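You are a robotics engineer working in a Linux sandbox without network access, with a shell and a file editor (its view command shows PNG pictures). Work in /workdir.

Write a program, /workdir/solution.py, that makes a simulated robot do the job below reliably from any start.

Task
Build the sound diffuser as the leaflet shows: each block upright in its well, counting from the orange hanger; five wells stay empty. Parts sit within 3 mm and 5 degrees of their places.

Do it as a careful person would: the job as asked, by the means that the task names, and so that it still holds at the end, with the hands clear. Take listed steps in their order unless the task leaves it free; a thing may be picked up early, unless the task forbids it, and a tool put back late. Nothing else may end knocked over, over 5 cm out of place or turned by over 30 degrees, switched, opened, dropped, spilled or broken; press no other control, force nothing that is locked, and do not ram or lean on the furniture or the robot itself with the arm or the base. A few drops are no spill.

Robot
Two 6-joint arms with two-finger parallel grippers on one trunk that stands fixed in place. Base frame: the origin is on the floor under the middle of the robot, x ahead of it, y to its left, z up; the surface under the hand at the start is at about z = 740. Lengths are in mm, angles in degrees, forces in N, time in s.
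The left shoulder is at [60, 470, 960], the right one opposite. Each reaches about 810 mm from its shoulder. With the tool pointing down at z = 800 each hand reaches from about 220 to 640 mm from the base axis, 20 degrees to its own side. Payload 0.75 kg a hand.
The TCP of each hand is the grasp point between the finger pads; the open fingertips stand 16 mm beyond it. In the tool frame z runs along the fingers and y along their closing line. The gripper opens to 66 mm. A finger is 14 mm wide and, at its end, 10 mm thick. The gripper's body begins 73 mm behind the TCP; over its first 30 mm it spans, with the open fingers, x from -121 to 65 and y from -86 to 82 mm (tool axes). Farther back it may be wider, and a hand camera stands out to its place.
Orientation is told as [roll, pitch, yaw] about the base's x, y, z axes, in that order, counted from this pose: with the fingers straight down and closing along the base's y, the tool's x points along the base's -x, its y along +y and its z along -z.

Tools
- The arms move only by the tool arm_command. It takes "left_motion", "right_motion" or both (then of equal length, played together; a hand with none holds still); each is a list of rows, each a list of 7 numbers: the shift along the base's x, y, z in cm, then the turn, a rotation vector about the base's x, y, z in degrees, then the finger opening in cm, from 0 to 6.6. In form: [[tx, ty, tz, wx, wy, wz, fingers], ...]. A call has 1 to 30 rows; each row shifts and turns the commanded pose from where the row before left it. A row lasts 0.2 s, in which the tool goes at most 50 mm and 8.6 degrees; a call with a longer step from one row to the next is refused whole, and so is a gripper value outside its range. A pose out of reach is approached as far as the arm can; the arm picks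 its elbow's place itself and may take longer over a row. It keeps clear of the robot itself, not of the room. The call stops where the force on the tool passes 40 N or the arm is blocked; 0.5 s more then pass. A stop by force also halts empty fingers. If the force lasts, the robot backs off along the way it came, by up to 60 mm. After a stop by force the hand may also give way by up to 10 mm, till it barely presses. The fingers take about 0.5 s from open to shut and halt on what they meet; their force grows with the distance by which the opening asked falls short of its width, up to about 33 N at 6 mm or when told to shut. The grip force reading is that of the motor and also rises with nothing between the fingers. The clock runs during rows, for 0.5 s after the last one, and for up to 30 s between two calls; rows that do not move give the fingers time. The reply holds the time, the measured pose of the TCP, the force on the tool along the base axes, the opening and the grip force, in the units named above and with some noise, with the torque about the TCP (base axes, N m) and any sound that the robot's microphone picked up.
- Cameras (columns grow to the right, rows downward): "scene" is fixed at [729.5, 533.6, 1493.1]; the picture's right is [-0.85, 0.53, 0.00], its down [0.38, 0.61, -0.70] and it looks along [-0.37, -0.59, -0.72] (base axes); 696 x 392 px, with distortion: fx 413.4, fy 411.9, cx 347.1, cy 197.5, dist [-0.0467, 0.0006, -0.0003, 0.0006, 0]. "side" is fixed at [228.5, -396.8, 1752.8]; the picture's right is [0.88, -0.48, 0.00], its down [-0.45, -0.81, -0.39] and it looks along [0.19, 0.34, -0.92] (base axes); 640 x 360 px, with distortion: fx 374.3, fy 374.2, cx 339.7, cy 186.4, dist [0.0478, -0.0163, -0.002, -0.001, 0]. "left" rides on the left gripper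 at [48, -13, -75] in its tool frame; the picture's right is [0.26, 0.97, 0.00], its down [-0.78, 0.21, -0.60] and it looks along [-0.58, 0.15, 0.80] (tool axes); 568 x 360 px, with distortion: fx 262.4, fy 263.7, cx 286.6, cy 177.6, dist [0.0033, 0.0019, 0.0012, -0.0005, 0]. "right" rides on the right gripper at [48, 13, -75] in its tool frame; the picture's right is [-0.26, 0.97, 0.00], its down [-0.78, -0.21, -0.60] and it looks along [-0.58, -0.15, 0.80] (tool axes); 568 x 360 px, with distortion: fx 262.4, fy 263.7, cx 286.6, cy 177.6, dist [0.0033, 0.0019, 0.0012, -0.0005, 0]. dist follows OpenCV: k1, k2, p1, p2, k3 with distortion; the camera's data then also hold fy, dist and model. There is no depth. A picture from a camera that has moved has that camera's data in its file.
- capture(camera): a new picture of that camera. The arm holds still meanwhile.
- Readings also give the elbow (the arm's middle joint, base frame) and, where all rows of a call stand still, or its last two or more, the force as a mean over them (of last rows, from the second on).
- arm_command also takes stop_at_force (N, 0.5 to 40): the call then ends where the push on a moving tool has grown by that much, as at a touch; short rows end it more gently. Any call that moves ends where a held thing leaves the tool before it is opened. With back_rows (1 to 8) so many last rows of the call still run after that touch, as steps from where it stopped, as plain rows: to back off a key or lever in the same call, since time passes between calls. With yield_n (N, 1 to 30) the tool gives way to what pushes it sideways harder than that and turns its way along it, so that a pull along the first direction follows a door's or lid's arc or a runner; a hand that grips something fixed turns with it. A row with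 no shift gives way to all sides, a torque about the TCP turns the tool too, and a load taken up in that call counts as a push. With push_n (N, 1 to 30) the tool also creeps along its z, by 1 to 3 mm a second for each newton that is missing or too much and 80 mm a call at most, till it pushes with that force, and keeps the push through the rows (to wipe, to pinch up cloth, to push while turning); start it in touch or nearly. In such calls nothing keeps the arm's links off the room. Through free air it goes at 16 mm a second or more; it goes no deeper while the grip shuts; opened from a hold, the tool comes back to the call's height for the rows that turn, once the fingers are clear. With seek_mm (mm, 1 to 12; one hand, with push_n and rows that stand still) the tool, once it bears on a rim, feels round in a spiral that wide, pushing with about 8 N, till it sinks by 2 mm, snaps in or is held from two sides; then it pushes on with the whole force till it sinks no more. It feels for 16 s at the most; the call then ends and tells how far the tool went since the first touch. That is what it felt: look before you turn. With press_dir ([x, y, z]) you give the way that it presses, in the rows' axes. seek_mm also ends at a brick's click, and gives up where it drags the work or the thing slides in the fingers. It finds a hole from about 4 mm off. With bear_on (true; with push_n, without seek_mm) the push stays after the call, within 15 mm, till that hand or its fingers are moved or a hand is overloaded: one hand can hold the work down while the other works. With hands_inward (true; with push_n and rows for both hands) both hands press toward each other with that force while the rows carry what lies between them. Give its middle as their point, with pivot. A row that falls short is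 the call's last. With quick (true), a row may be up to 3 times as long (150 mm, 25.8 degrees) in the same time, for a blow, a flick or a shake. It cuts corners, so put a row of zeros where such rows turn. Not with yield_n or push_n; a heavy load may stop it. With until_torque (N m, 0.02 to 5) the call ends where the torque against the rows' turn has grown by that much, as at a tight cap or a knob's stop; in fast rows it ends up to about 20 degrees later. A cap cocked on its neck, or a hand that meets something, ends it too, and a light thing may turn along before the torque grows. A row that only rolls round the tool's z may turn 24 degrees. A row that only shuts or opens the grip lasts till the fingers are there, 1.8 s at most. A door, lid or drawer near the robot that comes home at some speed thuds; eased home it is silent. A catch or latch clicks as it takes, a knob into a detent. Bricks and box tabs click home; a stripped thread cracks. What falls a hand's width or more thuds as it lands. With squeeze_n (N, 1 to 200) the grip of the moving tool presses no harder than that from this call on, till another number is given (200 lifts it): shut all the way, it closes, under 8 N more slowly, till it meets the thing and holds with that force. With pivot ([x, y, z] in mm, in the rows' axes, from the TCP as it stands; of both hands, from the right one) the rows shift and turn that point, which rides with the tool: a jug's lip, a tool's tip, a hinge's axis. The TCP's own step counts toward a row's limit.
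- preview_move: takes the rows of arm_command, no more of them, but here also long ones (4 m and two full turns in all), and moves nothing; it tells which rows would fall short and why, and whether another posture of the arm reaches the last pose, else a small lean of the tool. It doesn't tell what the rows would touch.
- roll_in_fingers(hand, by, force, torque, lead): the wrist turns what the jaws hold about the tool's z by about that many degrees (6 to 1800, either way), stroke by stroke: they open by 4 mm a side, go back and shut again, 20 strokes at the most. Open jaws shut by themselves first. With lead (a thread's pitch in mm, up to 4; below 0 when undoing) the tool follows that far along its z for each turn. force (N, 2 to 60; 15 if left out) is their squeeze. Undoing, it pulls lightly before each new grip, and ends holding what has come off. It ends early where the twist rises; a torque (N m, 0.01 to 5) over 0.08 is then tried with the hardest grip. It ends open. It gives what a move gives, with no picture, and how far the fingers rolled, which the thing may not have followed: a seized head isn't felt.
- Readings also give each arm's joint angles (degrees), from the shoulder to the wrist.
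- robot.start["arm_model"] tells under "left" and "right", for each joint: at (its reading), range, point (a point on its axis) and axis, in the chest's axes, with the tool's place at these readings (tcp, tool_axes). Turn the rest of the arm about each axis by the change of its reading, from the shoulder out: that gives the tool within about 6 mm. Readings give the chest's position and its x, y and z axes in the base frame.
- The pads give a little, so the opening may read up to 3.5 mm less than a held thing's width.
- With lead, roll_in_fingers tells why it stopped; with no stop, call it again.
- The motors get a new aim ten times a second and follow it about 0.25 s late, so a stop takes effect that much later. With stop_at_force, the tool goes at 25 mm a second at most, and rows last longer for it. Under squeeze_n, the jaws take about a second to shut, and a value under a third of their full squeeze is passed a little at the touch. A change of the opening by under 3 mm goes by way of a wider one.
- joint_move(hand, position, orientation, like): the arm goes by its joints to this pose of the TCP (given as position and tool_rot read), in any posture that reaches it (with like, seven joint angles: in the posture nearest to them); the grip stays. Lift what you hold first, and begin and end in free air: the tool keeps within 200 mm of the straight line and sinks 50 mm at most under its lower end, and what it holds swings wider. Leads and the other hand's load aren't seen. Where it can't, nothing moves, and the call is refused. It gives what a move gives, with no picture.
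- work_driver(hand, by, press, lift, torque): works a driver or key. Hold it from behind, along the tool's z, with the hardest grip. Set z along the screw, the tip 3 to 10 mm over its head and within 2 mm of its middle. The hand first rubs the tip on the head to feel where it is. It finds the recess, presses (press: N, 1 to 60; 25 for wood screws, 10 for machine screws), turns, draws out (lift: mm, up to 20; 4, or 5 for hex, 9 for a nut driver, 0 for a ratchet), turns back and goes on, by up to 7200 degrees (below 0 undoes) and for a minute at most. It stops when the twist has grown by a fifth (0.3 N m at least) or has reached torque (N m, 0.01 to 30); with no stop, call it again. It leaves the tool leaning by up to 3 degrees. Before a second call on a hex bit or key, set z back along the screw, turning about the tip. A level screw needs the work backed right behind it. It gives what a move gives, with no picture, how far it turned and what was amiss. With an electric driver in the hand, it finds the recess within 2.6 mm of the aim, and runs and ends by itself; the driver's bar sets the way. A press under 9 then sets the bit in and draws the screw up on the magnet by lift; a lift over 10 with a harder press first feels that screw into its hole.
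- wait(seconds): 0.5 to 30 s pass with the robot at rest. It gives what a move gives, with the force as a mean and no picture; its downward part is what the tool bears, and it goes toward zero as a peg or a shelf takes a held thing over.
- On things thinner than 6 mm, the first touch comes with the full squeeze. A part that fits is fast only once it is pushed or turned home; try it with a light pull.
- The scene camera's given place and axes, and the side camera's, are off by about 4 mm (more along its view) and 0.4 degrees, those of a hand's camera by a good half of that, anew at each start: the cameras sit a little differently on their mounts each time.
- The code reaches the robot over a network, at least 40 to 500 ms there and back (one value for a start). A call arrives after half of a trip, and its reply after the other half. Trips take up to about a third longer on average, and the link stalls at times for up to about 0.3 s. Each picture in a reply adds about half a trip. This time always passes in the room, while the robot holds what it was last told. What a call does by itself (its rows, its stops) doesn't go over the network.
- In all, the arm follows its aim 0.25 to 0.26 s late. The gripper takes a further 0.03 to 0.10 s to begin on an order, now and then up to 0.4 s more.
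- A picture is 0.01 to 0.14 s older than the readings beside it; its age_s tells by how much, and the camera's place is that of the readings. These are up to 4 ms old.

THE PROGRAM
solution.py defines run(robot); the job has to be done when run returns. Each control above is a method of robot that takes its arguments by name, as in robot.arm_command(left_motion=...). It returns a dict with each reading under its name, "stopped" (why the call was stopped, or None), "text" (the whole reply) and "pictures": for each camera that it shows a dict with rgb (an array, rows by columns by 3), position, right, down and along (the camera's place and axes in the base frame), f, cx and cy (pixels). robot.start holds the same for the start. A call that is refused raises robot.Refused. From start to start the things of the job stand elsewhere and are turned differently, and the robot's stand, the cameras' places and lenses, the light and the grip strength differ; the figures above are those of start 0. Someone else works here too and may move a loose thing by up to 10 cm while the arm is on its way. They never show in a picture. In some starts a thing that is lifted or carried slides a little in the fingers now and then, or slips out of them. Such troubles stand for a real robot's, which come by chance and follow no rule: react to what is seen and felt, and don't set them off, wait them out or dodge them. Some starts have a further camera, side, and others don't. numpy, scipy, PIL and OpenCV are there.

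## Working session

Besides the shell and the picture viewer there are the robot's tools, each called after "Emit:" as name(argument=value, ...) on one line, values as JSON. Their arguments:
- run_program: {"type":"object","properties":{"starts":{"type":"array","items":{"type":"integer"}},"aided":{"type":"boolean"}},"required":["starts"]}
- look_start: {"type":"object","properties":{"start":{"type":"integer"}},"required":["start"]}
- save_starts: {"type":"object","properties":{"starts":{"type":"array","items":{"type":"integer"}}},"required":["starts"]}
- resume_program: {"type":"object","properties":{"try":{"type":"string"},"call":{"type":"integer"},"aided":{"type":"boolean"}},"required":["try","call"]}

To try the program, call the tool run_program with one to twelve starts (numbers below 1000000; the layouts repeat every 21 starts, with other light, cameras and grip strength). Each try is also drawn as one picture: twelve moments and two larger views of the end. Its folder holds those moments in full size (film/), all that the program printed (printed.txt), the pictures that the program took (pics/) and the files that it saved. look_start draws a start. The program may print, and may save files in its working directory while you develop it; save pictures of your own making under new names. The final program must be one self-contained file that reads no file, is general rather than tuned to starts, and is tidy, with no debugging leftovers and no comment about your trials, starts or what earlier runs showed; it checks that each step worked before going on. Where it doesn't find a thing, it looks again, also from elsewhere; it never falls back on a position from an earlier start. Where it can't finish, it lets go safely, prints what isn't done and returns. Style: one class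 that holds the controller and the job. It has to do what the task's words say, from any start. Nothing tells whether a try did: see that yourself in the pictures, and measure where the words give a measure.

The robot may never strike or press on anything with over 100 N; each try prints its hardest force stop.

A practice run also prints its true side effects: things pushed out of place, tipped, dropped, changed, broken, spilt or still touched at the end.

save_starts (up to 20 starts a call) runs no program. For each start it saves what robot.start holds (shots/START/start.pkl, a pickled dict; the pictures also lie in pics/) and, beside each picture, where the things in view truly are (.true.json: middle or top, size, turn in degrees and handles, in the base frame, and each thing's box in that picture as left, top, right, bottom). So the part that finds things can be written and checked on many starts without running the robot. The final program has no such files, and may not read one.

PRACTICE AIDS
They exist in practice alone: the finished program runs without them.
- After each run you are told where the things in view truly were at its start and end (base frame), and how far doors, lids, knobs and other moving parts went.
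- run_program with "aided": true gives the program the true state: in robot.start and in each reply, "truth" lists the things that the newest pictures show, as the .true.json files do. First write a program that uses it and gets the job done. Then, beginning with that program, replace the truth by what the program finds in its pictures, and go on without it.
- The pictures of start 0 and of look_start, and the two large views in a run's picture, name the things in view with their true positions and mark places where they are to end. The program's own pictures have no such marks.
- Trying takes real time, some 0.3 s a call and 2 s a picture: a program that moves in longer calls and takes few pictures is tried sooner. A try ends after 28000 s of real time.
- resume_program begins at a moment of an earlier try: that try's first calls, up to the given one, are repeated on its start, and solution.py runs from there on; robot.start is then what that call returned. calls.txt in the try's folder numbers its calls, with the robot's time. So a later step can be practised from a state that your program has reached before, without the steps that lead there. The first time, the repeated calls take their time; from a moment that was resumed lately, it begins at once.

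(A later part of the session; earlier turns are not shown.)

```bash
cd /workdir/dev; cat src/d_job.py | head -330
```

```text
    # ----------------------------------------------------------------------------------------------- planning

    def open_wells(self, colour):
        filled = [block.well for block in self.placed()]
        return [well for well in WELLS[colour] if well not in filled]

    @staticmethod
    def block_gaps(tools, opening, blocks):
        return box_gaps(tools, hand_parts(opening), np.array([block.pose for block in blocks]).reshape(-1, 4, 4),
                        np.array([half_size(block.colour) for block in blocks]).reshape(-1, 3))

    def grip_costs(self, holds, poses, fixed, movable=(), opening=AJAR):
        """What it costs to grip a block or set it down at these poses, by pose, arm and hold."""
        tools = poses[:, None] @ holds
        costs = np.stack([np.maximum(self.strain(arm, tools), self.strain(arm, raised(tools, 90))) for arm in self.arms.values()], 1)
        able = np.isfinite(costs).any(1)
        tools, fixed = tools[able], [*fixed, *self.frame_parts(), Record(colour='grey', pose=pose(STAND))]
        points = carry(tools, hand_parts(opening).reshape(-1, 3))
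        least = np.c_[(points[..., 2] - on_map(self.ground, points)).min(1), self.block_gaps(tools, opening, fixed)].min(1)
        gaps = self.block_gaps(tools, opening, movable)
        crowding = np.zeros(able.shape)
        crowding[able] = np.where(least > 2.5, 0.3 * np.exp(-abs(least) / 6), np.inf)
        crowding[able] += np.where(gaps > 3, 0.3 * np.exp(-abs(gaps) / 6), BLOCKER_COST).sum(1)
        crowding[able] += BLOCKER_COST * ((points[..., 2] < TABLE + 14) & (on_map(self.room, points) < 12)).any(1)
        tilt = np.arcsin(holds[:, 0, 2])
        return costs + crowding[:, None] + np.where(tilt < 0, 1.5, 0.4) * tilt ** 2

    def pick_costs(self, block, fixed=()):
        """The poses that a block can be made to take between the fingers, with the finger openings and costs."""
        movable = [other for other in self.others(block) if other.well is None]
        ways = [way for way in block.pose @ SYMMETRIES if way[2, 2] > -0.5 and abs(way[2, 1]) < 0.5]
        poses, openings, costs = [], [], []
        for skew in SKEWS:
            turned = pose(block.pose[:3, 3], spin(2, skew) @ np.array(ways)[:, :3, :3]) @ pose((0.3 * abs(skew), 0, 0))
            poses += list(turned)
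            openings += [AJAR + abs(skew) / 2] * len(ways)
            costs += list(self.grip_costs(grasp(block.colour, TILTS), turned, self.placed() + list(fixed), movable, openings[-1])
                          + SKEW_COST * abs(skew) * np.where(TILTS < 45, 10, 1))
        return Record(block=block, poses=poses, openings=openings, costs=np.array(costs))

    def well_costs(self, well, colour, fixed, movable=()):
        """What it costs to fill a well, by quarter turn, leading corner, arm and tilt."""
        upright = self.grip_costs(grasp(colour, TILTS), self.frame @ in_well(well, colour, np.arange(4)), fixed, movable)
        stands = {block.well: HEIGHT[block.colour] - DEPTH for block in fixed}
        costs = np.stack([upright, upright], 1)
        for hand, arm in enumerate(self.arms.values()):
            for index, corner in enumerate(self.leading_corners(arm)):
                tools = (self.frame @ in_well(well, colour, np.arange(4), corner, 0, 0, LEAN))[:, None] @ grasp(colour, TILTS)
                brushed = sum((stands.get(tuple(well - step), 0) / 70) ** 3 for step in np.diag(corner))
                costs[:, index, hand] += 0.5 * self.strain(arm, tools) + brushed
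        return costs

    def leading_corners(self, arm):
        """The two corners of a well toward which the arm can slide a block by turning its waist alone."""
        x, y, _ = carry(inv(self.frame), [arm.shoulder])[0]
        return np.sign([(y, -x), (-y, x)]).astype(int)

    def next_well(self, colour):
        """The well that the other blocks of its colour would hinder most."""
        wells = self.open_wells(colour)

        def cost_as_last(well):
            fixed = [Record(colour=colour, well=other, pose=self.frame @ in_well(other, colour)) for other in wells if other != well]
            return self.well_costs(well, colour, self.placed() + fixed).min()

        while len(wells) > 1:
            wells.remove(min(wells, key=cost_as_last))
        return wells[0]

    def spot_costs(self, colour, holds, count):
        """Random bare spots for a block, as poses, and what they cost with these holds."""
        places = GRID[(self.room > 42) & (self.off_frame(GRID) > 34) & (self.ground < TABLE + 1) & (abs(GRID[..., 1]) < 450)
                      & (GRID[..., 0] < self.frame[0, 3] + 130)] + [0, 0, HEIGHT[colour] / 2]
        for block in self.blocks:
            places = places[np.linalg.norm(places[:, :2] - block.pose[:2, 3], axis=1) > 66]
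        central = np.exp(-abs(places[:, 1]) / 130)
        places = self.rng.choice(places, count, p=central / central.sum())
        poses = pose(places, spin(2, self.rng.uniform(0, 90, count)))[:, None] @ pose(rot=spin(2, 90.0 * np.arange(4)))
        return poses, self.grip_costs(holds, poses.reshape(-1, 4, 4), self.blocks).reshape(count, 4, len(SIDE), -1)

    def cheapest(self, picks, onward):
        """The best first move, given what it costs to go on from each arm and tilt."""
        pick = min(picks, key=lambda pick: (pick.costs + onward).min())
        way, hand, tilt = np.unravel_index((pick.costs + onward).argmin(), pick.costs.shape)
        return Record(block=pick.block, start=pick.poses[way], opening=pick.openings[way], arm=list(self.arms.values())[hand],
                      tilt=TILTS[tilt], grip=(hand, tilt), cost=(pick.costs + onward).min(), well=None)

    def plan_move(self, colour):
        """The next move toward filling a well: straight into it, to a spot on the way, or of another block out of the way."""
        loose = [block for block in self.blocks if block.well is None]
        for block in loose:
            if self.off_frame(corners_of(block)).min() < 0 and block.spread == FALLEN:
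                return self.aside(block, [])
        well = self.next_well(colour)
        picks = [self.pick_costs(block) for block in loose if block.colour == colour]
        if not picks:
            raise RuntimeError(f'a {colour} block is missing')
        entries = self.well_costs(well, colour, self.placed(), loose)
        move = self.cheapest(picks, entries.min((0, 1)))
        quarter, corner = np.unravel_index(entries[(..., *move.grip)].argmin(), (4, 2))
        move.well, move.quarter, move.corner = well, quarter, self.leading_corners(move.arm)[corner]
        move.end = self.frame @ in_well(well, colour, quarter)
        for count in (120, 400):
            if move.cost > RELAY_COST * (1 if count < 200 else 2.2):
                spots, costs = self.spot_costs(colour, grasp(colour, TILTS), count)
                onward = entries.min((0, 1))
                for _ in range(2):
                    relays = costs + RELAY_COST + (costs + onward).min((1, 2, 3), keepdims=True)
                    onward = np.minimum(onward, relays.min((0, 1)))
                relay = self.cheapest(picks, relays.min((0, 1)))
                if relay.cost < move.cost:
                    move = relay
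                    move.end = spots.reshape(-1, 4, 4)[relays[(..., *move.grip)].argmin()]
        if move.well is not None:
            filled = Record(colour=colour, pose=move.end)
            for block in loose:
                if block is not move.block and self.off_frame(block.pose[:3, 3]) < 180:
                    if self.pick_costs(block, [filled]).costs.min() > self.pick_costs(block).costs.min() + 1.5:
                        return self.aside(block, [move])
        return self.unblocked(move, [])

    def unblocked(self, move, waiting):
        """The move itself or, if a loose block is in its way, the move that takes that block aside."""
        if not np.isfinite(move.cost):
            raise RuntimeError(f'no arm can move the {move.block.colour} block')
        loose = [block for block in self.others(move.block) if block.well is None]
        gaps = self.block_gaps(np.array([move.start, move.end]) @ grasp(move.block.colour, move.tilt), move.opening, loose).min(0)
        return self.aside(loose[gaps.argmin()], waiting + [move]) if (gaps <= 3).any() else move

    def aside(self, block, waiting):
        """A move of a block to a spot where it hinders none of the waiting moves."""
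        tools = np.reshape([end @ grasp(move.block.colour, move.tilt) for move in waiting for end in (move.start, move.end)], (-1, 4, 4))
        spots, costs = self.spot_costs(block.colour, grasp(block.colour, TILTS), 300)
        hinders = (box_gaps(tools, hand_parts(AJAR), spots[:, 0], np.tile(half_size(block.colour), (len(spots), 1))) < 15).any(0)
        costs += np.where(hinders, np.inf, np.exp(-self.off_frame(spots[:, 0, :3, 3]) / 80))[:, None, None, None]
        move = self.cheapest([self.pick_costs(block, [move.block for move in waiting])], costs.min((0, 1)))
        move.end = spots.reshape(-1, 4, 4)[costs[(..., *move.grip)].argmin()]
        return self.unblocked(move, waiting)

    # ----------------------------------------------------------------------------------------------- handling

    def confirm(self, arm, block, spread):
        """Checks in a close picture that a block is where it should be; returns its pose."""
        views = [self.picture(arm.name)]
        fit = max((fit_block(block, spread, views, self.around(block), reaches) for reaches in ((12, 6, 3), ())),
                  key=lambda fit: fit.sure + fit.matched / (fit.shown + 3))
        shift = pose_twist(inv(block.pose) @ fit.pose)
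        trace('  confirm', shift, fit.matched, fit.shown, '%.2f' % fit.coloured)  #DBG
        if not fit.sure or abs(shift).max() > 15:
            raise RuntimeError(f'a {block.colour} block is not where it should be')
        return fit.pose

    def pick(self, move):
        """Grips a block and finds how it lies in the hand."""
        arm, block, hold = move.arm, move.block, grasp(move.block.colour, move.tilt)
        squared = inv(block.pose) @ move.start
        arm.opening = move.opening
        self.travel(arm, self.above(arm, move.start @ hold))
        self.check_room(self.picture(arm.name), move.start[:3, 3])
        self.glide(arm, raised(move.start @ hold, 34), step=15)
        block.pose = self.confirm(arm, block, block.spread) @ squared
        self.settle(arm, block.pose @ hold, (0, 0, 0), 2.0, step=6, tries=4)
        if np.linalg.norm((self.tool(arm) - block.pose @ hold)[:3, 3]) > 4:
            raise RuntimeError(f'the fingers did not get down beside the {block.colour} block')
        self.set_fingers(arm, SHUT)
        if not self.holds(arm):
            raise RuntimeError(f'the fingers did not close on the {block.colour} block')
        view = self.picture(arm.name)
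        lies = pose_twist(inv(hold @ inv(view.tool) @ block.pose))
        block.pose = block.pose @ twist_pose(lies * [0, 1, 0, 1, 0, 1])
        fit = fit_held(block, GRIPPED, view, self.around(block), self.rng)
        trace('  gripped', arm.gap, 'lies', lies, 'fit', pose_twist(inv(block.pose) @ fit.pose), fit.matched, fit.shown)  #DBG
        arm.held, arm.grip = block, inv(view.tool) @ fit.pose

    @staticmethod
    def holds(arm):
        return abs(arm.gap - WIDTH + 1) < 2.5

    def check_grip(self, arm, view):
        """Checks that the block is still in the hand, and follows it if it has slid; tells if it has."""
        block = arm.held
        if not self.holds(arm):
            raise RuntimeError(f'the {block.colour} block has slipped out of the fingers')
        fit = fit_held(block, HELD, view, self.around(block), self.rng)
        trace('  grip', pose_twist(inv(block.pose) @ fit.pose), fit.matched, fit.shown, '%.2f' % fit.coloured, fit.attempt, 'slide %.1f' % fit.slide, 'SLID' * int(fit.sure and fit.slide > 2), 'UNSURE' * int(not fit.sure))  #DBG
        if fit.sure:
            block.pose, arm.grip = fit.pose, inv(view.tool) @ fit.pose
        return fit.sure and fit.slide > 2

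    def release(self, arm, rest, spread):
        """Lets go of a block that should come to rest at this pose; returns the pose that it is seen to have."""
        block, arm.held = arm.held, None
        self.set_fingers(arm, AJAR)
        block.pose, block.spread = rest, STANDING
        self.glide(arm, raised(self.tool(arm), 34), step=8)
        return self.confirm(arm, block, spread)

    def set_down(self, arm, spot):
        """Stands the held block on the table."""
        block = arm.held
        self.travel(arm, self.above(arm, spot @ inv(arm.grip)))
        view = self.picture(arm.name)
        self.check_grip(arm, view)
        self.check_room(view, spot[:3, 3])
        for _ in range(3):
            self.settle(arm, raised(spot @ inv(arm.grip), 10), arm.grip[:3, 3], 2.5, step=12, tries=2)
            if not self.check_grip(arm, self.picture(arm.name)):
                break
        for _ in range(3):
            height = corners_of(block)[:, 2].min() - TABLE
            if height > 0.5 and arm.force[2] < 9:
                self.shift(arm, (0, 0, -height - 1.5))
                trace('  set down', pose_twist(inv(spot) @ block.pose), 'F', arm.force)  #DBG
        block.pose = self.release(arm, spot, STANDING)

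    def insert(self, move):
        """Brings the held block down over its well, works it in and lets go; tries again from above where it hangs."""
        arm, block = move.arm, move.block
        beside = max((HEIGHT[other.colour] - DEPTH for other in self.placed() if abs(np.subtract(other.well, move.well)).max() == 1),
                     default=10)
        for attempt in range(10):
            if attempt % 2 == 0:
                self.locate_frame(arm)
                self.travel(arm, self.above(arm, self.entry(move, 0, 0, 0)))
            for _ in range(4):
                self.settle(arm, self.entry(move, 0, -beside - 12, 0), arm.grip[:3, 3], 2.0, step=12, tries=3)
                if not self.check_grip(arm, self.picture(arm.name)):
                    break
            if self.descend(move, beside) and self.dip(move) and self.work_in(move):
                block.well = move.well
                seen = self.release(arm, self.frame @ in_well(move.well, block.colour, move.quarter), SEATED)
                if self.well_of(block.colour, seen) is None:
                    raise RuntimeError(f'the {block.colour} block is not seated')
                return
            self.glide(arm, self.entry(move, 0, min(self.tip(move)[1] - 5, -14), 0), learn=0)
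        raise RuntimeError(f'the {block.colour} block did not go into its well')

    def entry(self, move, back, depth, lean):
        """The tool's pose for a pose of the held block at its well."""
        return self.frame @ in_well(move.well, move.block.colour, move.quarter, move.corner, back, depth, lean) @ inv(move.arm.grip)

    def tip(self, move):
        """How far back from its place the held block's leading corner is, along both walls, and how deep under the rim."""
        seat = in_well(move.well, move.block.colour, move.quarter)
        place = seat[:3, 3] + np.r_[move.corner, -1] * half_size(move.block.colour)
        now = carry(inv(self.frame) @ move.block.pose @ inv(seat), [place])[0]
        return (place - now)[:2] * move.corner, -now[2]

    def state(self, move, tag):  #DBG
        trace('  ', tag, 'back', self.tip(move)[0], 'depth %.1f' % self.tip(move)[1], 'rot', pose_twist(move.block.pose @ inv(self.frame @ in_well(move.well, move.block.colour, move.quarter)))[3:], 'F', move.arm.force)  #DBG

    def descend(self, move, beside):
        """Takes the held block down between its neighbours, which stand that high; tells if it met nothing."""
        for height in (beside - 20, 14) if beside > 50 else (14,):
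            self.glide(move.arm, self.entry(move, 0, -height, 0), learn=0.15)
            self.state(move, 'low')  #DBG
            if -self.tip(move)[1] > height + 6 and move.arm.force[2] > 7:
                return False
        return True

    def slide_way(self, move):
        """The ways along both walls toward the well's leading corner, and how a turn of the waist divides between them."""
        ahead = self.frame[:3, :2] * move.corner
        return ahead, abs(spin(2, move.arm.q[0] + 90)[:, 0] @ ahead)

    def dip(self, move):
        """Leans the block and dips its leading corner into the well; tells if it is in."""
        arm, (ahead, shares) = move.arm, self.slide_way(move)
        aim = SET_BACK + 2 * (shares - 0.7)
        self.glide(arm, self.entry(move, aim + 2 * shares, -13, LEAN), self.entry(move, aim + 0.5 * shares, -7, LEAN), step=4)
        self.state(move, 'hover')  #DBG
        for _ in range(6):
            back, depth = self.tip(move)
            if abs(back - aim).max() > 1.0 and depth < -1 and arm.force[2] < 9:
                self.shift(arm, np.clip(ahead @ (back - aim), -2.5, 2.5) + (0, 0, max((depth + 2) / 3, -1.5)))
                self.state(move, 'aim')  #DBG
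        turned = pose_twist(self.tool(arm) @ inv(self.entry(move, 0, 0, LEAN)))[3:]
        if abs(self.tip(move)[0] - aim).max() > 1.6 or (abs(turned) > [1.6, 1.6, 0.9]).any():
            return False
        for _ in range(4):
            depth = self.tip(move)[1]
            if depth < DIP - 0.6 and arm.force[2] < 7:
                self.shift(arm, (0, 0, depth - DIP))
                self.state(move, 'dip')  #DBG
        return self.tip(move)[1] > DIP - 1.5

    def work_in(self, move):
        """Slides the dipped corner into the well's corner, then lowers and rights the block; tells if it is in."""
        arm, (ahead, shares) = move.arm, self.slide_way(move)
        self.shift(arm, ahead @ shares * min(((self.tip(move)[0] + 4) / np.maximum(shares, 0.1)).max(), 10))
        self.state(move, 'slide')  #DBG
        for _ in range(2):
            back = self.tip(move)[0]
            if back.max() > 2:
                self.shift(arm, ahead @ np.clip(back + 1.3, 0, 4))
                self.state(move, 'more')  #DBG
        for _ in range(3):
            back, depth = self.tip(move)
            if depth < DEPTH - 4.2 and arm.force[2] < 7:
                self.shift(arm, ahead @ np.clip(back + 1.3, -1, 2) + (0, 0, max(depth - DEPTH + 2, -5)))
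                self.state(move, 'down')  #DBG
        if self.tip(move)[1] < DEPTH - 5:
            return False
        self.glide(arm, self.entry(move, 0, DEPTH - 1, 0.5), learn=0)
        self.state(move, 'upright')  #DBG
        return self.tip(move)[1] > DEPTH - 5.5

    # ------------------------------------------------------------------------------------------------ the job

    def fill(self):
        """Fills the wells colour by colour."""
        for colour in HEIGHT:
            for _ in range(40):
                if self.open_wells(colour):
                    move = self.plan_move(colour)
                    trace('MOVE', move.block.colour, move.arm.name, 'tilt', move.tilt, 'open', move.opening, 'from', move.start[:2, 3].round(), round(heading(move.start)), 'to', (move.well, move.corner) if move.well else move.end[:2, 3].round(), round(heading(move.end)), 'cost %.1f' % move.cost)  #DBG
                    self.pick(move)
                    if move.well is None:
                        self.set_down(move.arm, move.end)
                    else:
                        self.insert(move)
            if self.open_wells(colour):
                raise RuntimeError(f'the {colour} blocks make no progress')

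    def free_hands(self):
        """Draws the hands back after a trouble, and stands a block that is still held on the table."""
        for hand, arm in enumerate(self.arms.values()):
            if arm.command is not None and not arm.parked:
                self.set_fingers(arm, SHUT if arm.held is not None else max(arm.opening, AJAR + 6))
```

```bash
cd /workdir/dev; cat src/d_job.py | tail -n +331
```

```text
                if arm.held is not None and not self.holds(arm):
                    self.blocks, arm.held, arm.opening = self.others(arm.held), None, AJAR
                self.glide(arm, raised(self.above(arm, self.tool(arm)), 10), learn=0)
                self.park(arm)
            if arm.held is not None:
                spots, costs = self.spot_costs(arm.held.colour, inv(arm.grip)[None], 400)
                if not np.isfinite(costs[:, :, hand].min()):
                    raise RuntimeError(f'there is no spot for the {arm.held.colour} block')
                self.set_down(arm, spots.reshape(-1, 4, 4)[costs[:, :, hand].argmin()])

    def build(self):
        """Does the job; after a trouble it looks at everything anew and goes on from there."""
        done = False
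        for _ in range(TROUBLES):
            try:
                self.free_hands()
                if self.mat is None:
                    self.set_up()
                else:
                    self.inspect()
                    self.survey([])
                self.fill()
                self.inspect()
                done = not any(map(self.open_wells, HEIGHT))
            except (RuntimeError, self.robot.Refused) as trouble:
                print(f'Trouble: {trouble}.')
                trace('TROUBLE', trouble)  #DBG
            if done:
                break
        self.finish()
        if done:
            print('The diffuser is complete.')
        else:
            print('Not done: these wells (row, column) are not filled:', {colour: self.open_wells(colour) for colour in HEIGHT})

    def finish(self):
        """Leaves both hands empty and clear of the table."""
        for _ in range(3):
            try:
                self.free_hands()
                for arm in self.arms.values():
                    self.park(arm)
                return
            except (RuntimeError, self.robot.Refused) as trouble:
                print(f'Trouble: {trouble}.')


def run(robot):
    DiffuserBuilder(robot).build()
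```

```bash
cd /workdir/dev; cat xp.py; cat xs.py; cat dbg.py; cat drops.json; ls ../runs | tail -30; cat ins.py; cat st.py
```

```text
import sys,glob; sys.path.insert(0,'/workdir/dev')
from core import *
import core,dbg
from dbg import undump,trace,Tape
def restore(robot,run,call):
    s=[p for p in sorted(glob.glob(f'/workdir/runs/{run}/survey_*.pkl')) if int(p[-8:-4])<=call][-1]
    d,_=undump(s); b=DiffuserBuilder.__new__(DiffuserBuilder); b.__dict__.update(d); b.robot=Tape(robot)
    v,b.frame,b.blocks,A=undump(f'/workdir/runs/{run}/views/{call:04d}.pkl')
    for n in A: vars(b.arms[n]).update(A[n])
    dbg.S['call']=call; dbg.DROPS.clear()
    return b,b.arms[v.name]
def wiggled(b,move,step,amp,cycles,axis=(0,0,1)):
    arm=move.arm; n=4*cycles; c=(arm.held.pose@pose((0,0,-HEIGHT[arm.held.colour]/2)))[:3,3]-b.tool(arm)[:3,3]+arm.command[:3,3]
    out=[pose(c+np.array(step)*min(1,(k+1)/(n-2)))@twist_pose(np.r_[0,0,0,np.multiply(axis,amp*(1,0,-1,0)[k%4])])@pose(-c)@arm.command for k in range(n)]
    b.send(arm,out)
def attempt(b,move,lean=6.0,dip=2.5,push=4,amp=0,back=2.2,samp=0,fz=7):
    arm=move.arm; core.LEAN,core.DIP,core.SET_BACK=lean,dip,back
    if not b.dip(move): return '-'
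    ahead,shares=b.slide_way(move)
    step=ahead@shares*min(((b.tip(move)[0]+push)/np.maximum(shares,0.1)).max(),push+6)
    if samp: wiggled(b,move,step,samp,2)
    else: b.shift(arm,step)
    b.state(move,'slide'); k=0
    for _ in range(3):
        bk,depth=b.tip(move)
        if depth<DEPTH-4.2 and arm.force[2]<fz:
            step=ahead@shares+(0,0,max(depth-DEPTH+2,-5)); k+=1
            if amp: wiggled(b,move,step,amp,2)
            else: b.shift(arm,step)
            b.state(move,'down')
    if b.tip(move)[1]<DEPTH-5+(lean-6)*0.5: return 'F'
    b.glide(arm,b.entry(move,0,DEPTH-1,0.5),learn=0); b.state(move,'upright')
    return str(k) if b.tip(move)[1]>DEPTH-5.5 else 'u'
def series(b,arm,spots,variants,rounds):
    res={}
    for r in range(rounds):
        for well,quarter,corner in spots:
            move=Record(arm=arm,block=arm.held,well=well,quarter=quarter,corner=np.array(corner))
            beside=max((HEIGHT[o.colour]-DEPTH for o in b.placed() if abs(np.subtract(o.well,well)).max()==1),default=10)
            for i,(name,kw) in enumerate(variants.items()):
                if i%4==0: b.locate_frame(arm); b.travel(arm,b.above(arm,b.entry(move,0,0,0)))
                slid=''
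                for _ in range(4):
                    b.settle(arm,b.entry(move,0,-beside-12,0),arm.grip[:3,3],2.0,step=12,tries=2)
                    if not b.check_grip(arm,b.picture(arm.name)): break
                trace('XP',well,name)
                out=attempt(b,move,**kw) if b.descend(move,beside) else 'x'
                trace('RES',well,name,out); res.setdefault(name,{}).setdefault(well,[]).append(out)
                b.glide(arm,b.entry(move,0,min(b.tip(move)[1]-5,-14),0),learn=0)
            b.glide(arm,b.entry(move,0,-beside-12,0))
    for name in res: print('%-14s'%name,{w:''.join(o) for w,o in res[name].items()})
import sys,re
line=''
for l in open(f'/workdir/runs/{sys.argv[1]}/out.txt'):
    w=l.split()
    if len(w)<2: continue
    if w[1]=='XP': line='%4s '%w[0]+' '.join(w[2:]).ljust(17); last=''
    m=re.search(r'back \[(.*?)\] depth (\S+) rot \[(.*?)\] F \[(.*?)\]',l)
    if m and w[1]!='low':
        s='%s %4.1f %4.1f d%4.1f y%4.1f F%2.0f |'%(w[1][:2],*map(float,m[1].split()),float(m[2]),float(m[3].split()[2]),float(m[4].split()[2]))
        if w[1] in('hover','aim','dip'): last=s
        else: line+=last+s; last=''
    if w[1]=='RES': print(w[-1],line+last)
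import os,pickle,time,io
os.environ['OMP_NUM_THREADS']=os.environ['OPENBLAS_NUM_THREADS']='1'
import numpy as np, cv2
cv2.setNumThreads(1)
np.set_printoptions(linewidth=250,suppress=True,precision=1)
LIVE='/runs/' in os.getcwd()
OUT=open('out.txt','w') if LIVE else None
S={'call':0,'n':0,'quiet':False,'hook':None}
import json
DROPS=json.load(open('/workdir/dev/drops.json')).get(os.getcwd().split('start')[-1],[]) if LIVE else []
S['move']=0; S['due']=None
def trace(*a):
    if a[0]=='MOVE': S['move']+=1; S['due']=None
    if a[0]=='  gripped': S['due']=dict(map(tuple,DROPS)).get(S['move'])
    if not S['quiet']: print('%4d'%S['call'],*a,file=OUT,flush=True)
class Pk(pickle.Pickler):
    def persistent_id(self,o): return 'robot' if isinstance(o,Tape) else None
    def reducer_override(self,o):
        if type(o).__name__=='DiffuserBuilder': return (dict,(list(o.__dict__.items()),))
        return NotImplemented
class Up(pickle.Unpickler):
    def persistent_load(self,p): return None
def dump(name,o):
    if LIVE:
        with open('%s_%04d.pkl'%(name,S['call']),'wb') as f: Pk(f).dump(o)
def undump(path): return Up(open(path,'rb')).load()
def keep(b,view):
    view.call=S['call']
    if LIVE:
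        os.makedirs('views',exist_ok=True)
        with open('views/%04d.pkl'%S['call'],'wb') as f: Pk(f).dump((view,b.frame,b.blocks,{n:{k:v for k,v in vars(a).items() if k!='sightings'} for n,a in b.arms.items()}))
class Tape:
    def __init__(s,robot): s.robot=robot; s.start=robot.start; s.Refused=robot.Refused
    def __getattr__(s,name):
        def call(**k):
            S['call']+=1
            if name=='arm_command' and S['due'] is not None:
                S['due']-=1
                if S['due']==0:
                    S['due']=None; (key,rows),=k.items()
                    r=s.robot.arm_command(**{key:rows[:min(len(rows)//2+1,22)]+[[0]*6+[5.0]]*3+[[0]*6+[2.8]]*4}); r=dict(r); r['stopped']='test drop'
                    trace('TESTDROP',r['text'][-200:].replace('\n',' | ')); return r
            r=getattr(s.robot,name)(**k)
            if r.get('stopped') or 'sound' in r.get('text','').lower() or 'short' in r.get('text','').lower(): trace('TEXT',name,r.get('stopped'),'|',[l for l in r['text'].split('\n') if not l.startswith(('left_','right_','chest','time_s'))])
            return r
        return call
def servo(b,arm,rows,last,reply):
    if LIVE:
        with open('servo.pkl','ab') as f: pickle.dump((S['call'],arm.name,np.array(rows),last,arm.q,arm.read,arm.drag,arm.lead,arm.force,reply[arm.name+'_wrist_torque'],b.load(arm),arm.gap,reply[arm.name+'_grip_force'],reply['time_s']),f)
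{"21":[[2,2],[8,1],[13,2],[19,2]],"22":[[3,3],[9,3],[15,4]]}
007_start3
007_start7
008_start1
009_start1
010_start1
011_start1
012_start4
012_start5
012_start6
012_start8
013_start10
013_start11
013_start12
013_start9
014_start13
014_start14
015_start15
015_start16
015_start17
015_start18
016_start17
016_start19
016_start20
016_start9
017_start21
017_start22
017_start30
017_start33
018_start22
019_start22
import sys,re,glob
# one line per move
for run in sys.argv[1:]:
  for d in sorted(glob.glob(f'/workdir/runs/{run}*')):
    print('==',d.split('/')[-1]); line=''
    for l in open(d+'/out.txt'):
        w=l.split()
        if len(w)<2: continue
        k=w[1]
        if k=='MOVE':
            if line: print(line)
            m=re.match(r'\s*(\d+) MOVE (\w+) (\w)\w+ tilt (\S+) open (\S+) from .* to (\(\(\d, \d\)|\[.*\]) ?',l)
            line='%s %s %s t%d%s %s:'%(m[1],m[2],m[3],float(m[4]),'' if m[5]=='54.0' else ' sk',m[6].replace('((','(') if m[6][0]=='(' else 'table')
        elif k=='hover': line+=' h'
        elif k=='dip': line+='.'
        elif k=='slide': line+='s'
        elif k=='more': line+='m'
        elif k=='down': line+='D%.0f'%float(re.search(r'depth (\S+)',l)[1])
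        elif k=='upright': line+=' U'
        elif k=='grip' and 'SLID' in l: line+=' <%s>'%re.search(r'slide (\S+)',l)[1]
        elif k=='TROUBLE': line+=' !'+' '.join(w[2:])[:50]+'@'+w[0]
        elif k=='survey': line+=' S'+''.join(re.findall(r'\d',l.split('survey')[1]))
    print(line)
import sys,re,glob,numpy as np
rows=[]
for run in sys.argv[1:]:
  for d in sorted(glob.glob(f'/workdir/runs/{run}*')):
    cur=None
    for l in open(d+'/out.txt'):
        w=l.split()
        if len(w)<2: continue
        k=w[1]
        if k=='MOVE': mv=' '.join(w[2:6])+' '+l.split(' to ')[1][:27]
        if k in('hover','aim','dip','slide','down','upright'):
            m=re.search(r'back \[(.*?)\] depth (\S+) rot \[(.*?)\] F \[(.*?)\]',l)
            v=(np.array(m[1].split(),float),float(m[2]),np.array(m[3].split(),float),np.array(m[4].split(),float))
            if k=='hover': cur={'mv':d[-7:]+' '+w[0]+' '+mv,'down':[]}; rows.append(cur)
            if k=='down': cur['down'].append(v)
            else: cur[k]=v
f=lambda a:' '.join('%5.1f'%x for x in np.atleast_1d(a))
R=[r for r in rows if 'slide' in r]
R.sort(key=lambda r:r['slide'][0].max())
for r in R: print('%-62s'%r['mv'][:62],'dip',f(r['dip'][0]),f(r['dip'][1]),'| sl',f(r['slide'][0]),f(r['slide'][1]),'| yaw',f(r['slide'][2][2]),'|',f([x[1] for x in r['down']]),'U %.1f'%r['upright'][1] if 'upright' in r else 'FAIL')
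print(len(rows),len(R))
```

```bash
cd /workdir/dev; python xs.py 019_start22 | cut -c1-220; cat ../solution.py; python ins.py 017 | cut -c1-200
```

```text
F  108 (0, 4) base      di  1.8  2.1 d 3.2 y-0.3 F 2 |sl  1.2 -0.6 d 3.2 y-0.7 F 2 |do  1.4 -0.8 d 3.6 y-0.7 F 6 |do  1.4 -0.7 d 4.1 y-0.6 F11 |
2  120 (0, 4) dip1.5    di  1.8  1.5 d 1.8 y-0.3 F 3 |sl -0.8 -0.7 d 4.9 y-0.6 F 3 |do -0.5 -0.9 d 5.4 y-0.7 F 4 |do -0.4 -0.2 d 9.1 y-0.7 F 5 |up -0.7 -0.9 d 8.2 y 0.0 F 2 |
1  132 (0, 4) lean9     di  2.2  1.1 d 2.5 y-0.3 F 3 |sl  0.1 -0.4 d 5.0 y-0.7 F 3 |do  0.0  0.1 d 8.2 y-0.7 F 4 |up -0.4 -1.0 d 7.4 y 0.2 F 2 |
2  143 (0, 4) push8     di  2.4  2.3 d 2.3 y-0.3 F 3 |sl -0.2 -0.9 d 3.9 y-0.9 F 3 |do  0.3 -0.9 d 5.1 y-1.0 F 6 |do -0.0 -0.3 d10.5 y-1.0 F 5 |up -0.2 -1.1 d 6.6 y-0.0 F 2 |
F  159 (0, 4) wig       di  3.7 -0.1 d 2.3 y-0.1 F 2 |sl  3.7 -0.7 d 3.1 y-0.5 F 4 |do  4.8 -0.8 d 3.7 y-1.0 F 9 |
1  174 (0, 4) swig      di  2.4  1.0 d 3.1 y-0.3 F 2 |sl  0.2 -0.3 d 5.7 y-1.1 F 3 |do -0.2  0.2 d11.0 y-1.1 F-0 |up -0.3 -0.5 d 7.6 y 0.1 F 2 |
F  187 (0, 4) l8p7wig   di  4.7 -0.0 d 4.1 y-0.3 F 3 |sl  4.6 -0.2 d 4.7 y-0.9 F 5 |do  5.2 -0.9 d 4.8 y-1.3 F 7 |
u  199 (0, 4) l9p8      di  2.7  1.1 d 1.9 y-0.5 F 2 |sl -0.3 -0.3 d 4.9 y-1.1 F 3 |do  0.2 -0.0 d 6.5 y-1.1 F 4 |do  0.3  0.3 d 8.4 y-1.2 F 4 |up  0.5 -1.0 d 1.0 y 0.2 F 6 |
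F  217 (4, 1) base      di  1.6  2.3 d 2.4 y 0.1 F 3 |sl  0.8  1.5 d 2.7 y 0.6 F 3 |do  0.8  1.8 d 3.0 y 0.7 F 7 |do  0.6  1.8 d 3.4 y 0.7 F11 |
2  230 (4, 1) dip1.5    di  1.9  1.3 d 1.9 y 0.0 F 3 |sl  0.9 -0.5 d 3.1 y 0.5 F 2 |do  1.4 -0.2 d 6.5 y 0.6 F 3 |do  1.6  0.0 d 8.7 y 0.5 F 4 |up  0.5  0.2 d 7.6 y 0.2 F 2 |
2  241 (4, 1) lean9     di  3.0  3.4 d 2.7 y 0.1 F 4 |sl  1.2  0.5 d 2.9 y 0.6 F 2 |do  1.8  0.2 d 6.6 y 0.7 F 4 |do  1.9  0.6 d 8.5 y 0.7 F 5 |up  0.5  0.4 d 8.9 y 0.2 F 2 |
2  251 (4, 1) push8     di  1.9  1.8 d 2.3 y 0.1 F 3 |sl  1.0 -0.3 d 3.8 y 0.7 F 3 |do  1.2 -0.0 d 6.2 y 0.7 F 4 |do  1.2  0.2 d 7.7 y 0.9 F 5 |up  0.5 -0.0 d 8.7 y-0.1 F 2 |
1  268 (4, 1) wig       di  2.3  0.9 d 3.0 y-0.1 F 3 |sl  1.2 -0.3 d 4.2 y 0.3 F 2 |do  2.5 -0.2 d11.1 y 0.3 F 1 |up  1.0 -0.6 d10.2 y 0.3 F 3 |
0  279 (4, 1) swig      di  1.2  1.9 d 2.6 y-0.0 F 3 |sl  2.7 -1.2 d 9.4 y 0.6 F-1 |up  1.3 -0.7 d 8.8 y 0.4 F 4 |
1  289 (4, 1) l8p7wig   di  2.4  2.6 d 2.1 y 0.0 F 3 |sl  1.6 -0.3 d 3.6 y 0.7 F 3 |do  2.6 -1.3 d10.0 y 0.5 F 4 |up  1.1 -1.4 d 9.4 y 0.2 F 3 |
F  300 (4, 1) l9p8      di  1.8  1.9 d 1.9 y 0.2 F 3 |sl  1.6 -0.5 d 3.0 y 0.9 F 3 |do  1.7 -0.2 d 4.7 y 1.2 F 5 |do  1.8 -0.1 d 6.1 y 1.1 F 8 |
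F  317 (0, 4) base      di  4.0  0.4 d 2.9 y-0.2 F 4 |sl  4.4 -0.0 d 2.8 y-0.5 F 5 |do  4.7 -0.2 d 3.2 y-0.4 F 8 |
F  329 (0, 4) dip1.5    di  3.6  0.2 d 2.8 y 0.2 F 2 |sl  3.0 -0.2 d 3.1 y-0.3 F 3 |do  3.2 -0.3 d 3.3 y-0.3 F 7 |do  4.2 -0.5 d 3.9 y-0.4 F13 |
F  343 (0, 4) lean9     di  1.4  1.9 d 2.5 y-0.1 F 1 |sl  0.6 -0.0 d 2.3 y-0.5 F 1 |do  1.2 -0.2 d 2.6 y-0.4 F 3 |do  2.6  0.2 d 5.5 y-0.5 F 7 |do  3.2  0.1 d 5.9 y-0.5 F10 |
1  356 (0, 4) push8     di  1.8  1.5 d 3.7 y-0.2 F 4 |sl -0.2 -0.1 d 4.9 y-0.8 F 4 |do -0.5  0.4 d 9.3 y-0.8 F 4 |up -0.5 -0.6 d 7.7 y 0.0 F 3 |
-  371 (0, 4) wig       ho  1.6  4.8 d-0.7 y-0.3 F 1 |
2  377 (0, 4) swig      di  1.1  2.3 d 2.1 y-0.0 F 1 |sl -0.3 -0.6 d 3.5 y-0.8 F 2 |do  0.6 -0.4 d 4.4 y-1.2 F 4 |do  0.8 -0.4 d12.0 y-0.9 F 5 |up -0.8 -1.1 d 8.8 y-0.1 F 2 |
1  391 (0, 4) l8p7wig   di  2.6  0.2 d 3.1 y-0.3 F 3 |sl  2.3 -1.2 d 3.4 y-1.1 F 3 |do  1.5 -1.0 d 7.3 y-1.7 F 4 |up  0.8 -1.1 d 6.2 y-0.1 F 1 |
u  404 (0, 4) l9p8      di  3.4  0.9 d 2.4 y-0.4 F 3 |sl  0.3 -1.2 d 5.3 y-1.0 F 3 |do  0.6 -1.1 d 6.3 y-1.0 F 3 |do  1.2 -1.1 d 8.1 y-1.1 F 5 |up  0.7 -1.4 d 5.3 y 0.1 F 2 |
2  422 (4, 1) base      di  2.2  2.2 d 2.6 y 0.3 F 3 |sl  1.6 -0.1 d 4.8 y 0.3 F 2 |do  1.7  0.0 d 6.8 y 0.3 F 5 |do  1.6  0.1 d 7.5 y 0.6 F 4 |up  1.1 -0.5 d 9.8 y 0.1 F 3 |
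2  435 (4, 1) dip1.5    di  2.4  1.8 d 0.9 y 0.3 F 4 |sl  1.1 -0.2 d 2.2 y 0.6 F 3 |do  1.2  0.0 d 3.9 y 0.6 F 6 |do  1.7  0.5 d 8.3 y 0.6 F 5 |up  1.0  0.4 d 9.1 y 0.2 F 1 |
F  446 (4, 1) lean9     di  2.1  2.3 d 2.5 y-0.0 F 3 |sl  1.5  0.1 d 3.4 y 0.4 F 3 |do  2.0  0.5 d 7.0 y 0.5 F 5 |
2  456 (4, 1) push8     di  1.8  1.3 d 3.1 y 0.1 F 4 |sl  1.4 -0.1 d 3.3 y 0.9 F 3 |do  1.4 -0.1 d 3.6 y 0.8 F 6 |do  1.7  0.4 d 8.6 y 0.8 F 5 |up  0.9  0.2 d 8.6 y 0.2 F 3 |
1  472 (4, 1) wig       di  2.0  1.4 d 2.6 y 0.1 F 3 |sl  1.2 -0.5 d 3.7 y 0.4 F 4 |do  2.7 -1.3 d11.2 y 0.2 F 2 |up  1.5 -1.5 d 9.9 y 0.2 F 3 |
F  484 (4, 1) swig      di  1.8  3.6 d 2.7 y-0.1 F 4 |sl  1.6  1.2 d 3.2 y-0.0 F 6 |do  1.6  2.3 d 3.3 y 0.1 F 6 |do  1.5  4.0 d 3.6 y 0.3 F12 |
1  494 (4, 1) l8p7wig   di  2.2  2.4 d 2.6 y-0.1 F 3 |sl  1.8 -0.3 d 4.0 y 0.6 F 2 |do  2.8 -1.3 d11.4 y 0.7 F 2 |up  1.5 -1.9 d 9.0 y 0.6 F 4 |
F  504 (4, 1) l9p8      di  2.6  2.6 d 1.9 y-0.2 F 3 |sl  1.4  0.6 d 2.0 y 0.6 F 4 |do  2.1 -0.4 d 5.1 y 0.6 F 5 |do  2.1 -0.3 d 5.5 y 0.7 F 8 |
2  519 (0, 4) base      di  1.5  3.0 d 3.1 y-0.3 F 4 |sl -1.2 -0.2 d 3.6 y-0.5 F 2 |do -0.5 -0.5 d 5.4 y-0.6 F 4 |do -0.0 -0.2 d 8.6 y-0.6 F 4 |up -0.4 -0.4 d 8.7 y-0.0 F 2 |
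2  531 (0, 4) dip1.5    di  1.7  3.0 d 3.2 y-0.3 F 3 |sl -0.5 -0.5 d 4.6 y-0.6 F 3 |do -0.4 -0.5 d 5.9 y-0.6 F 5 |do  0.0 -0.3 d 7.3 y-0.6 F 6 |up -0.4 -0.9 d 8.8 y 0.1 F 2 |
F  543 (0, 4) lean9     di  3.9 -0.3 d 4.0 y-0.0 F 1 |sl  3.5 -0.1 d 5.3 y-0.5 F 3 |do  3.8 -0.2 d 5.5 y-0.6 F 7 |do  4.5 -0.3 d 5.7 y-0.6 F10 |
F  557 (0, 4) push8     di  2.0  1.7 d 1.9 y 0.1 F 2 |sl  1.0 -1.1 d 2.2 y-0.8 F 2 |do  2.1 -1.4 d 2.6 y-0.8 F 4 |do  3.3 -1.7 d 3.9 y-0.8 F 8 |
1  574 (0, 4) wig       di  1.6  2.4 d 3.0 y-0.4 F 3 |sl -0.5 -0.4 d 3.4 y-0.6 F 3 |do -0.0 -0.0 d 8.6 y-1.1 F 3 |up -0.8 -0.6 d 8.5 y 0.2 F 1 |
-  586 (0, 4) swig      ho -1.0  5.7 d-0.2 y 0.1 F 1 |
F  591 (0, 4) l8p7wig   di  4.4  0.2 d 1.3 y-0.2 F 3 |sl  3.6 -0.4 d 4.1 y-0.9 F 2 |do  3.9 -0.5 d 5.2 y-1.4 F 8 |
F  604 (0, 4) l9p8      di  3.9  0.1 d 2.6 y-0.4 F 2 |sl  2.5 -0.4 d 4.5 y-1.0 F 2 |do  2.7 -0.1 d 5.7 y-1.1 F 6 |do  3.1 -0.2 d 5.8 y-1.0 F 8 |
2  620 (4, 1) base      di  2.0  2.1 d 2.3 y 0.1 F 3 |sl  1.0 -0.4 d 3.8 y 0.5 F 2 |do  1.2 -0.1 d 6.0 y 0.6 F 5 |do  1.4  0.1 d 8.2 y 0.5 F 5 |up  0.5  0.5 d 9.0 y-0.0 F 3 |
2  632 (4, 1) dip1.5    di  1.8  2.4 d 1.1 y-0.0 F 3 |sl  0.6  0.2 d 2.3 y 0.5 F 2 |do  1.2  0.1 d 5.7 y 0.5 F 4 |do  1.3  0.6 d 7.7 y 0.6 F 5 |up  0.5  0.1 d 9.6 y 0.1 F 1 |
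2  644 (4, 1) lean9     di  2.0  2.4 d 2.1 y 0.2 F 3 |sl  0.9  0.5 d 2.1 y 0.7 F 4 |do  1.5 -0.1 d 5.9 y 0.7 F 4 |do  1.9  0.6 d 8.7 y 0.8 F 5 |up  0.7 -0.3 d10.9 y 0.1 F 0 |
2  655 (4, 1) push8     di  1.8  1.6 d 3.2 y 0.1 F 3 |sl  0.9 -0.6 d 3.6 y 0.4 F 4 |do  0.7 -0.4 d 3.8 y 0.7 F 6 |do  1.4  0.1 d 9.6 y 0.7 F 6 |up  0.5  0.4 d 9.8 y 0.3 F 1 |
1  671 (4, 1) wig       di  2.5  2.3 d 2.7 y-0.1 F 4 |sl  1.0  0.1 d 3.3 y 0.4 F 3 |do  2.7 -1.2 d10.8 y 0.4 F 1 |up  1.3 -0.8 d10.6 y 0.3 F 4 |
2  681 (4, 1) swig      di  1.4  2.3 d 2.5 y 0.1 F 3 |sl  1.3  1.4 d 2.7 y 0.1 F 3 |do  0.7  1.1 d 3.8 y 0.2 F 7 |do  1.1  0.5 d11.5 y 0.7 F 4 |up  0.5  0.1 d10.6 y-0.1 F 0 |
1  694 (4, 1) l8p7wig   di  2.1  3.4 d 2.0 y-0.1 F 3 |sl  0.5 -0.2 d 3.7 y 0.4 F 3 |do  2.3 -1.1 d11.1 y 0.3 F 2 |up  1.2 -2.0 d10.8 y 0.0 F 3 |
2  703 (4, 1) l9p8      di  2.2  2.2 d 1.9 y-0.0 F 3 |sl  1.1 -0.9 d 2.9 y 0.6 F 4 |do  1.5 -1.8 d 6.6 y 0.8 F 5 |do  1.9 -1.3 d 9.2 y 0.9 F 4 |up  0.8 -1.6 d10.1 y 0.1 F 4 |
-  719 (0, 4) base      ho  0.1  6.2 d 2.7 y-0.3 F 2 |
-  724 (0, 4) dip1.5    ho -0.0  4.8 d 0.6 y-0.1 F 0 |
F  730 (0, 4) lean9     di  1.2  1.9 d 1.9 y-0.1 F 3 |sl  0.5 -0.2 d 2.2 y-0.4 F 2 |do  2.1 -0.4 d 2.8 y-0.4 F 4 |do  3.7  0.1 d 5.5 y-0.5 F 6 |do  4.1  0.1 d 6.0 y-0.5 F10 |
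F  743 (0, 4) push8     di  3.3  0.5 d 2.9 y-0.2 F 3 |sl  3.6 -0.6 d 3.3 y-0.9 F 5 |do  3.9 -0.6 d 3.4 y-1.0 F 8 |
-  760 (0, 4) wig       ho  0.9  4.6 d-0.3 y-0.2 F 0 |
1  766 (0, 4) swig      di  2.4  0.8 d 2.7 y-0.5 F 3 |sl  1.7 -0.8 d 3.6 y-1.4 F 5 |do  1.0 -0.4 d10.8 y-1.4 F 3 |up -0.5 -0.8 d 7.4 y 0.0 F 2 |
-  778 (0, 4) l8p7wig   ho  1.0  4.5 d 1.1 y-0.4 F-0 |
F  783 (0, 4) l9p8      di  1.8  3.6 d 1.8 y-0.3 F 1 |sl -0.8 -0.1 d 3.3 y-0.9 F 1 |do -0.9  0.5 d 5.9 y-0.9 F 4 |do  0.2 -0.1 d 6.3 y-1.0 F 5 |do  1.1 -0.1 d 7.0 y-0.9 F 8 |
2  802 (4, 1) base      di  1.5  2.1 d 3.0 y 0.0 F 3 |sl  0.9 -0.1 d 4.7 y 0.5 F 2 |do  0.9  0.5 d 6.4 y 0.7 F 5 |do  1.6  0.9 d 8.8 y 0.7 F 4 |up  0.2  0.9 d 9.0 y 0.3 F 3 |
2  815 (4, 1) dip1.5    di  1.6  2.0 d 2.1 y-0.0 F 2 |sl  0.8  0.0 d 3.5 y 0.3 F 3 |do  1.0 -0.0 d 5.2 y 0.5 F 4 |do  1.4  0.5 d 9.0 y 0.5 F 5 |up  0.6  0.5 d 8.6 y 0.4 F 2 |
2  827 (4, 1) lean9     di  1.7  1.7 d 2.2 y 0.1 F 3 |sl  1.1 -0.3 d 2.9 y 0.5 F 2 |do  1.5  0.4 d 5.3 y 0.6 F 4 |do  1.8  0.7 d 8.0 y 0.7 F 5 |up  0.4  0.9 d 8.2 y 0.2 F 2 |
F  840 (4, 1) push8     di  1.9  1.9 d 2.4 y-0.1 F 3 |sl  0.8 -0.2 d 3.4 y 0.7 F 3 |do  0.9  0.0 d 4.2 y 0.7 F 7 |
F  853 (4, 1) wig       di  1.1  2.8 d 2.0 y 0.1 F 4 |sl  1.0  2.3 d 2.6 y 0.7 F 3 |do  0.6  4.0 d 3.0 y 0.2 F 7 |
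0  864 (4, 1) swig      di  2.2  2.7 d 2.9 y-0.2 F 4 |sl  3.0 -1.2 d10.5 y 0.4 F 0 |up  1.6 -1.1 d10.1 y 0.3 F 4 |
1  874 (4, 1) l8p7wig   di  1.9  2.0 d 2.2 y-0.1 F 3 |sl  2.1 -0.3 d 3.7 y 0.7 F 4 |do  3.1 -0.6 d11.5 y 0.4 F 3 |up  1.8 -1.6 d 9.8 y 0.1 F 3 |
F  885 (4, 1) l9p8      di  2.0  2.2 d 2.2 y-0.0 F 4 |sl  2.0 -0.4 d 3.2 y 0.8 F 3 |do  2.2 -0.6 d 5.7 y 0.9 F 5 |do  2.2 -0.6 d 6.0 y 0.9 F 7 |do  2.2 -0.3 d 6.2 y 0.9 F11 |
import sys; sys.path.insert(0,'/workdir/dev')
from xp import *
def run(robot):
    b,arm=restore(robot,'017_start22',102)
    q=int(round(90/90))
    V={'base':{},'dip1.5':dict(dip=1.5),'lean9':dict(lean=9),'push8':dict(push=8),'wig':dict(amp=2.5),'swig':dict(samp=2,amp=2.5),'l8p7wig':dict(lean=8,push=7,amp=2.5),'l9p8':dict(lean=9,push=8)}
    series(b,arm,[((0,4),1,(-1,1)),((4,1),1,(1,-1))],V,4)
== 017_start21
 S5555
92 yellow l t35 (1, 0): h.sD5D9 U
120 yellow r t0 (0, 4): !the right arm fell short: test drop@132 S5555
192 yellow l t45 sk table: <3.4>
210 yellow l t5 table:
229 yellow r t0 (0, 4): h..sD6D8 U
257 yellow l t15 (4, 1): <5.4> h..sD7D8 U !the yellow block is not seated@286 S5555
346 yellow r t47 table:
365 yellow l t20 (4, 1): !the left arm fell short: test drop@377 S5555
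438 yellow r t50 (4, 1): <2.3> h.sD3D8 U
466 blue l t15 table:
485 yellow l t15 table:
503 yellow r t10 (2, 3): h..smmD6D7D8 U
535 yellow l t25 (3, 2): !the left arm fell short: test drop@548 S5555
609 yellow l t30 (3, 2): <2.2> h.smmD5D6D8 U
639 red r t5 (3, 3): h.sD4D9 U
666 red r t25 (0, 2): h.sD6D8 U
692 red r t15 (2, 1): h h..sD8 U
731 red r t10 (4, 0): h..sD4D11 U
758 black r t10 table: !the right arm fell short: test drop@768 S5555
829 red r t20 (1, 4): h.sD5D8 U
855 blue l t50 (0, 0): <2.1> <2.2> h h.sD2D3D8 U
897 blue r t20 (1, 2): h..sD7 U
923 blue r t30 (3, 1): <2.2> h..sD3D7 U
952 blue l t20 table:
973 blue r t0 (2, 4): h..sD6D8 U
1000 blue l t35 (4, 3): h.sD7 U
1029 black r t35 (1, 1): h.sD4D9 U
1058 black r t0 (3, 4): h.sD6D9 U
1082 black r t35 (2, 0): h h.sD3D4D12 U
1117 black r t25 (0, 3): h...smmD4D4 <2.9> h..sD6D10 U
1161 black r t45 (4, 2): <2.3> h.sD6D8 U
== 017_start22
 S5555
92 yellow r t20 (0, 4): h..sD4 h...smmD3D3 h..smmD3D4 h h.sD3D3 h...smmD3D4 <2.2> h.sD3D4 h h..smmD3 h.smmD3D3 !the yellow block did not go into its well@237 S5555
306 yellow r t25 (0, 4): h.smmD3 h..smmD3D3 <5.3> h...smmD4 h..smmD4 h.sD3 h..smmD3 <2.2> h...smmD4D4 h..smmD3D4 h...smmD3 h.sD4 !the yellow block did not go into its well@462 S5555
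535 yellow r t25 (0, 4): !the right arm fell short: test drop@546 S5555
605 yellow l t5 table:
621 yellow r t30 (0, 4): h..smmD4D4 h...sD4 h.sD4D5 h.sD4 <2.4> h.sD3 h..smmD3 h..sD9 U
724 yellow l t30 (2, 3): h..sD6D8 U
753 blue l t15 table:
770 yellow l t35 (3, 2): <2.1> h..sD5 h..sD7 U
806 blue l t5 table: !the left arm fell short: test drop@818 S5555
877 yellow l t35 (1, 0): h..sD8 U
901 red r t10 table:
920 yellow r t15 (4, 1): <4.7> h..sD3 h..sD4D4 <3.4> h h.smD5D5 <2.8> h....smmD3 h...sD6D9 U
1020 red l t45 (0, 2): h <2.5> h..smD5 h h..sD5D5 <2.4> h h..sD6D7 U
1102 red r t10 (3, 3): h.sD7 U
1128 red r t20 (1, 4): <3.1> !the right arm fell short: test drop@1141 S5555 !no arm can move the red block@1201 S5555 !no arm can move the red block@1260
== 017_start30
 S1432 S1433 S2533
161 yellow l t20 table:
179 yellow r t35 (4, 1): !something on the table has been moved@184 S2322 S2422 S2423
314 yellow r t25 (4, 1): !something on the table has been moved@318 S1322 S1535 S3535
447 yellow r t25 (4, 1): !a yellow block is not where it should be@453 S2324 S2524 S2544
583 yellow r t20 (4, 1): <3.6> h.sD6D9 U !a yellow block is not where it should be@610 S2323 S2424 S2434
738 yellow r t25 (4, 1): !something on the table has been moved@742 S1414 S2525 S2525
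870 yellow r t25 (4, 1): !something on the table has been moved@874 S0422 S0423 S0424 !a yellow block is missing@1002
== 017_start33
 S5555
92 blue r t5 table:
108 yellow r t20 (0, 4): h.sD6D10 U
132 yellow l t35 (2, 3): h.smD7D8 U
161 yellow l t10 (3, 2): h.smD4D5 h..sD5D7 U
199 yellow l t5 (1, 0): h.smD5D6D9 U
228 yellow l t15 (4, 1): <2.5> h.sD5D8 U
253 red l t40 (0, 2): h.sD8 U
278 red r t10 (3, 3): <4.0> h h.sD6D9 U
312 red r t25 (1, 4): h...sD2D4 h... <4.4> h.sD7 U
361 red r t30 (2, 1): h..sD4D5 h..sD5D11 U
402 red r t-30 (4, 0): <3.3> h....smmD2D2D2 h....smmD2D2D9 U
452 blue l t35 (1, 2): h.sD7 U
481 blue l t57 sk table:
500 blue l t25 (0, 0): <4.1> h.sD4 <3.2> h..sD6D11 U
537 blue r t15 (2, 4): h..sD5D8 U
566 blue r t30 (3, 1): <2.6> h..sD4 h...sD9 U
602 blue l t50 (4, 3): <8.3> <2.1> h..sD5D10 U
631 black r t40 (0, 3): <2.1> h..sD6D11 U
662 black r t5 (3, 4): h....smD7D8 U
694 black r t45 (1, 1): <3.4> h...sD7 U
724 black r t15 (4, 2): <3.0> h...sD7 U
756 black r t5 table:
774 black l t10 (2, 0): h.sD4D11 U
```

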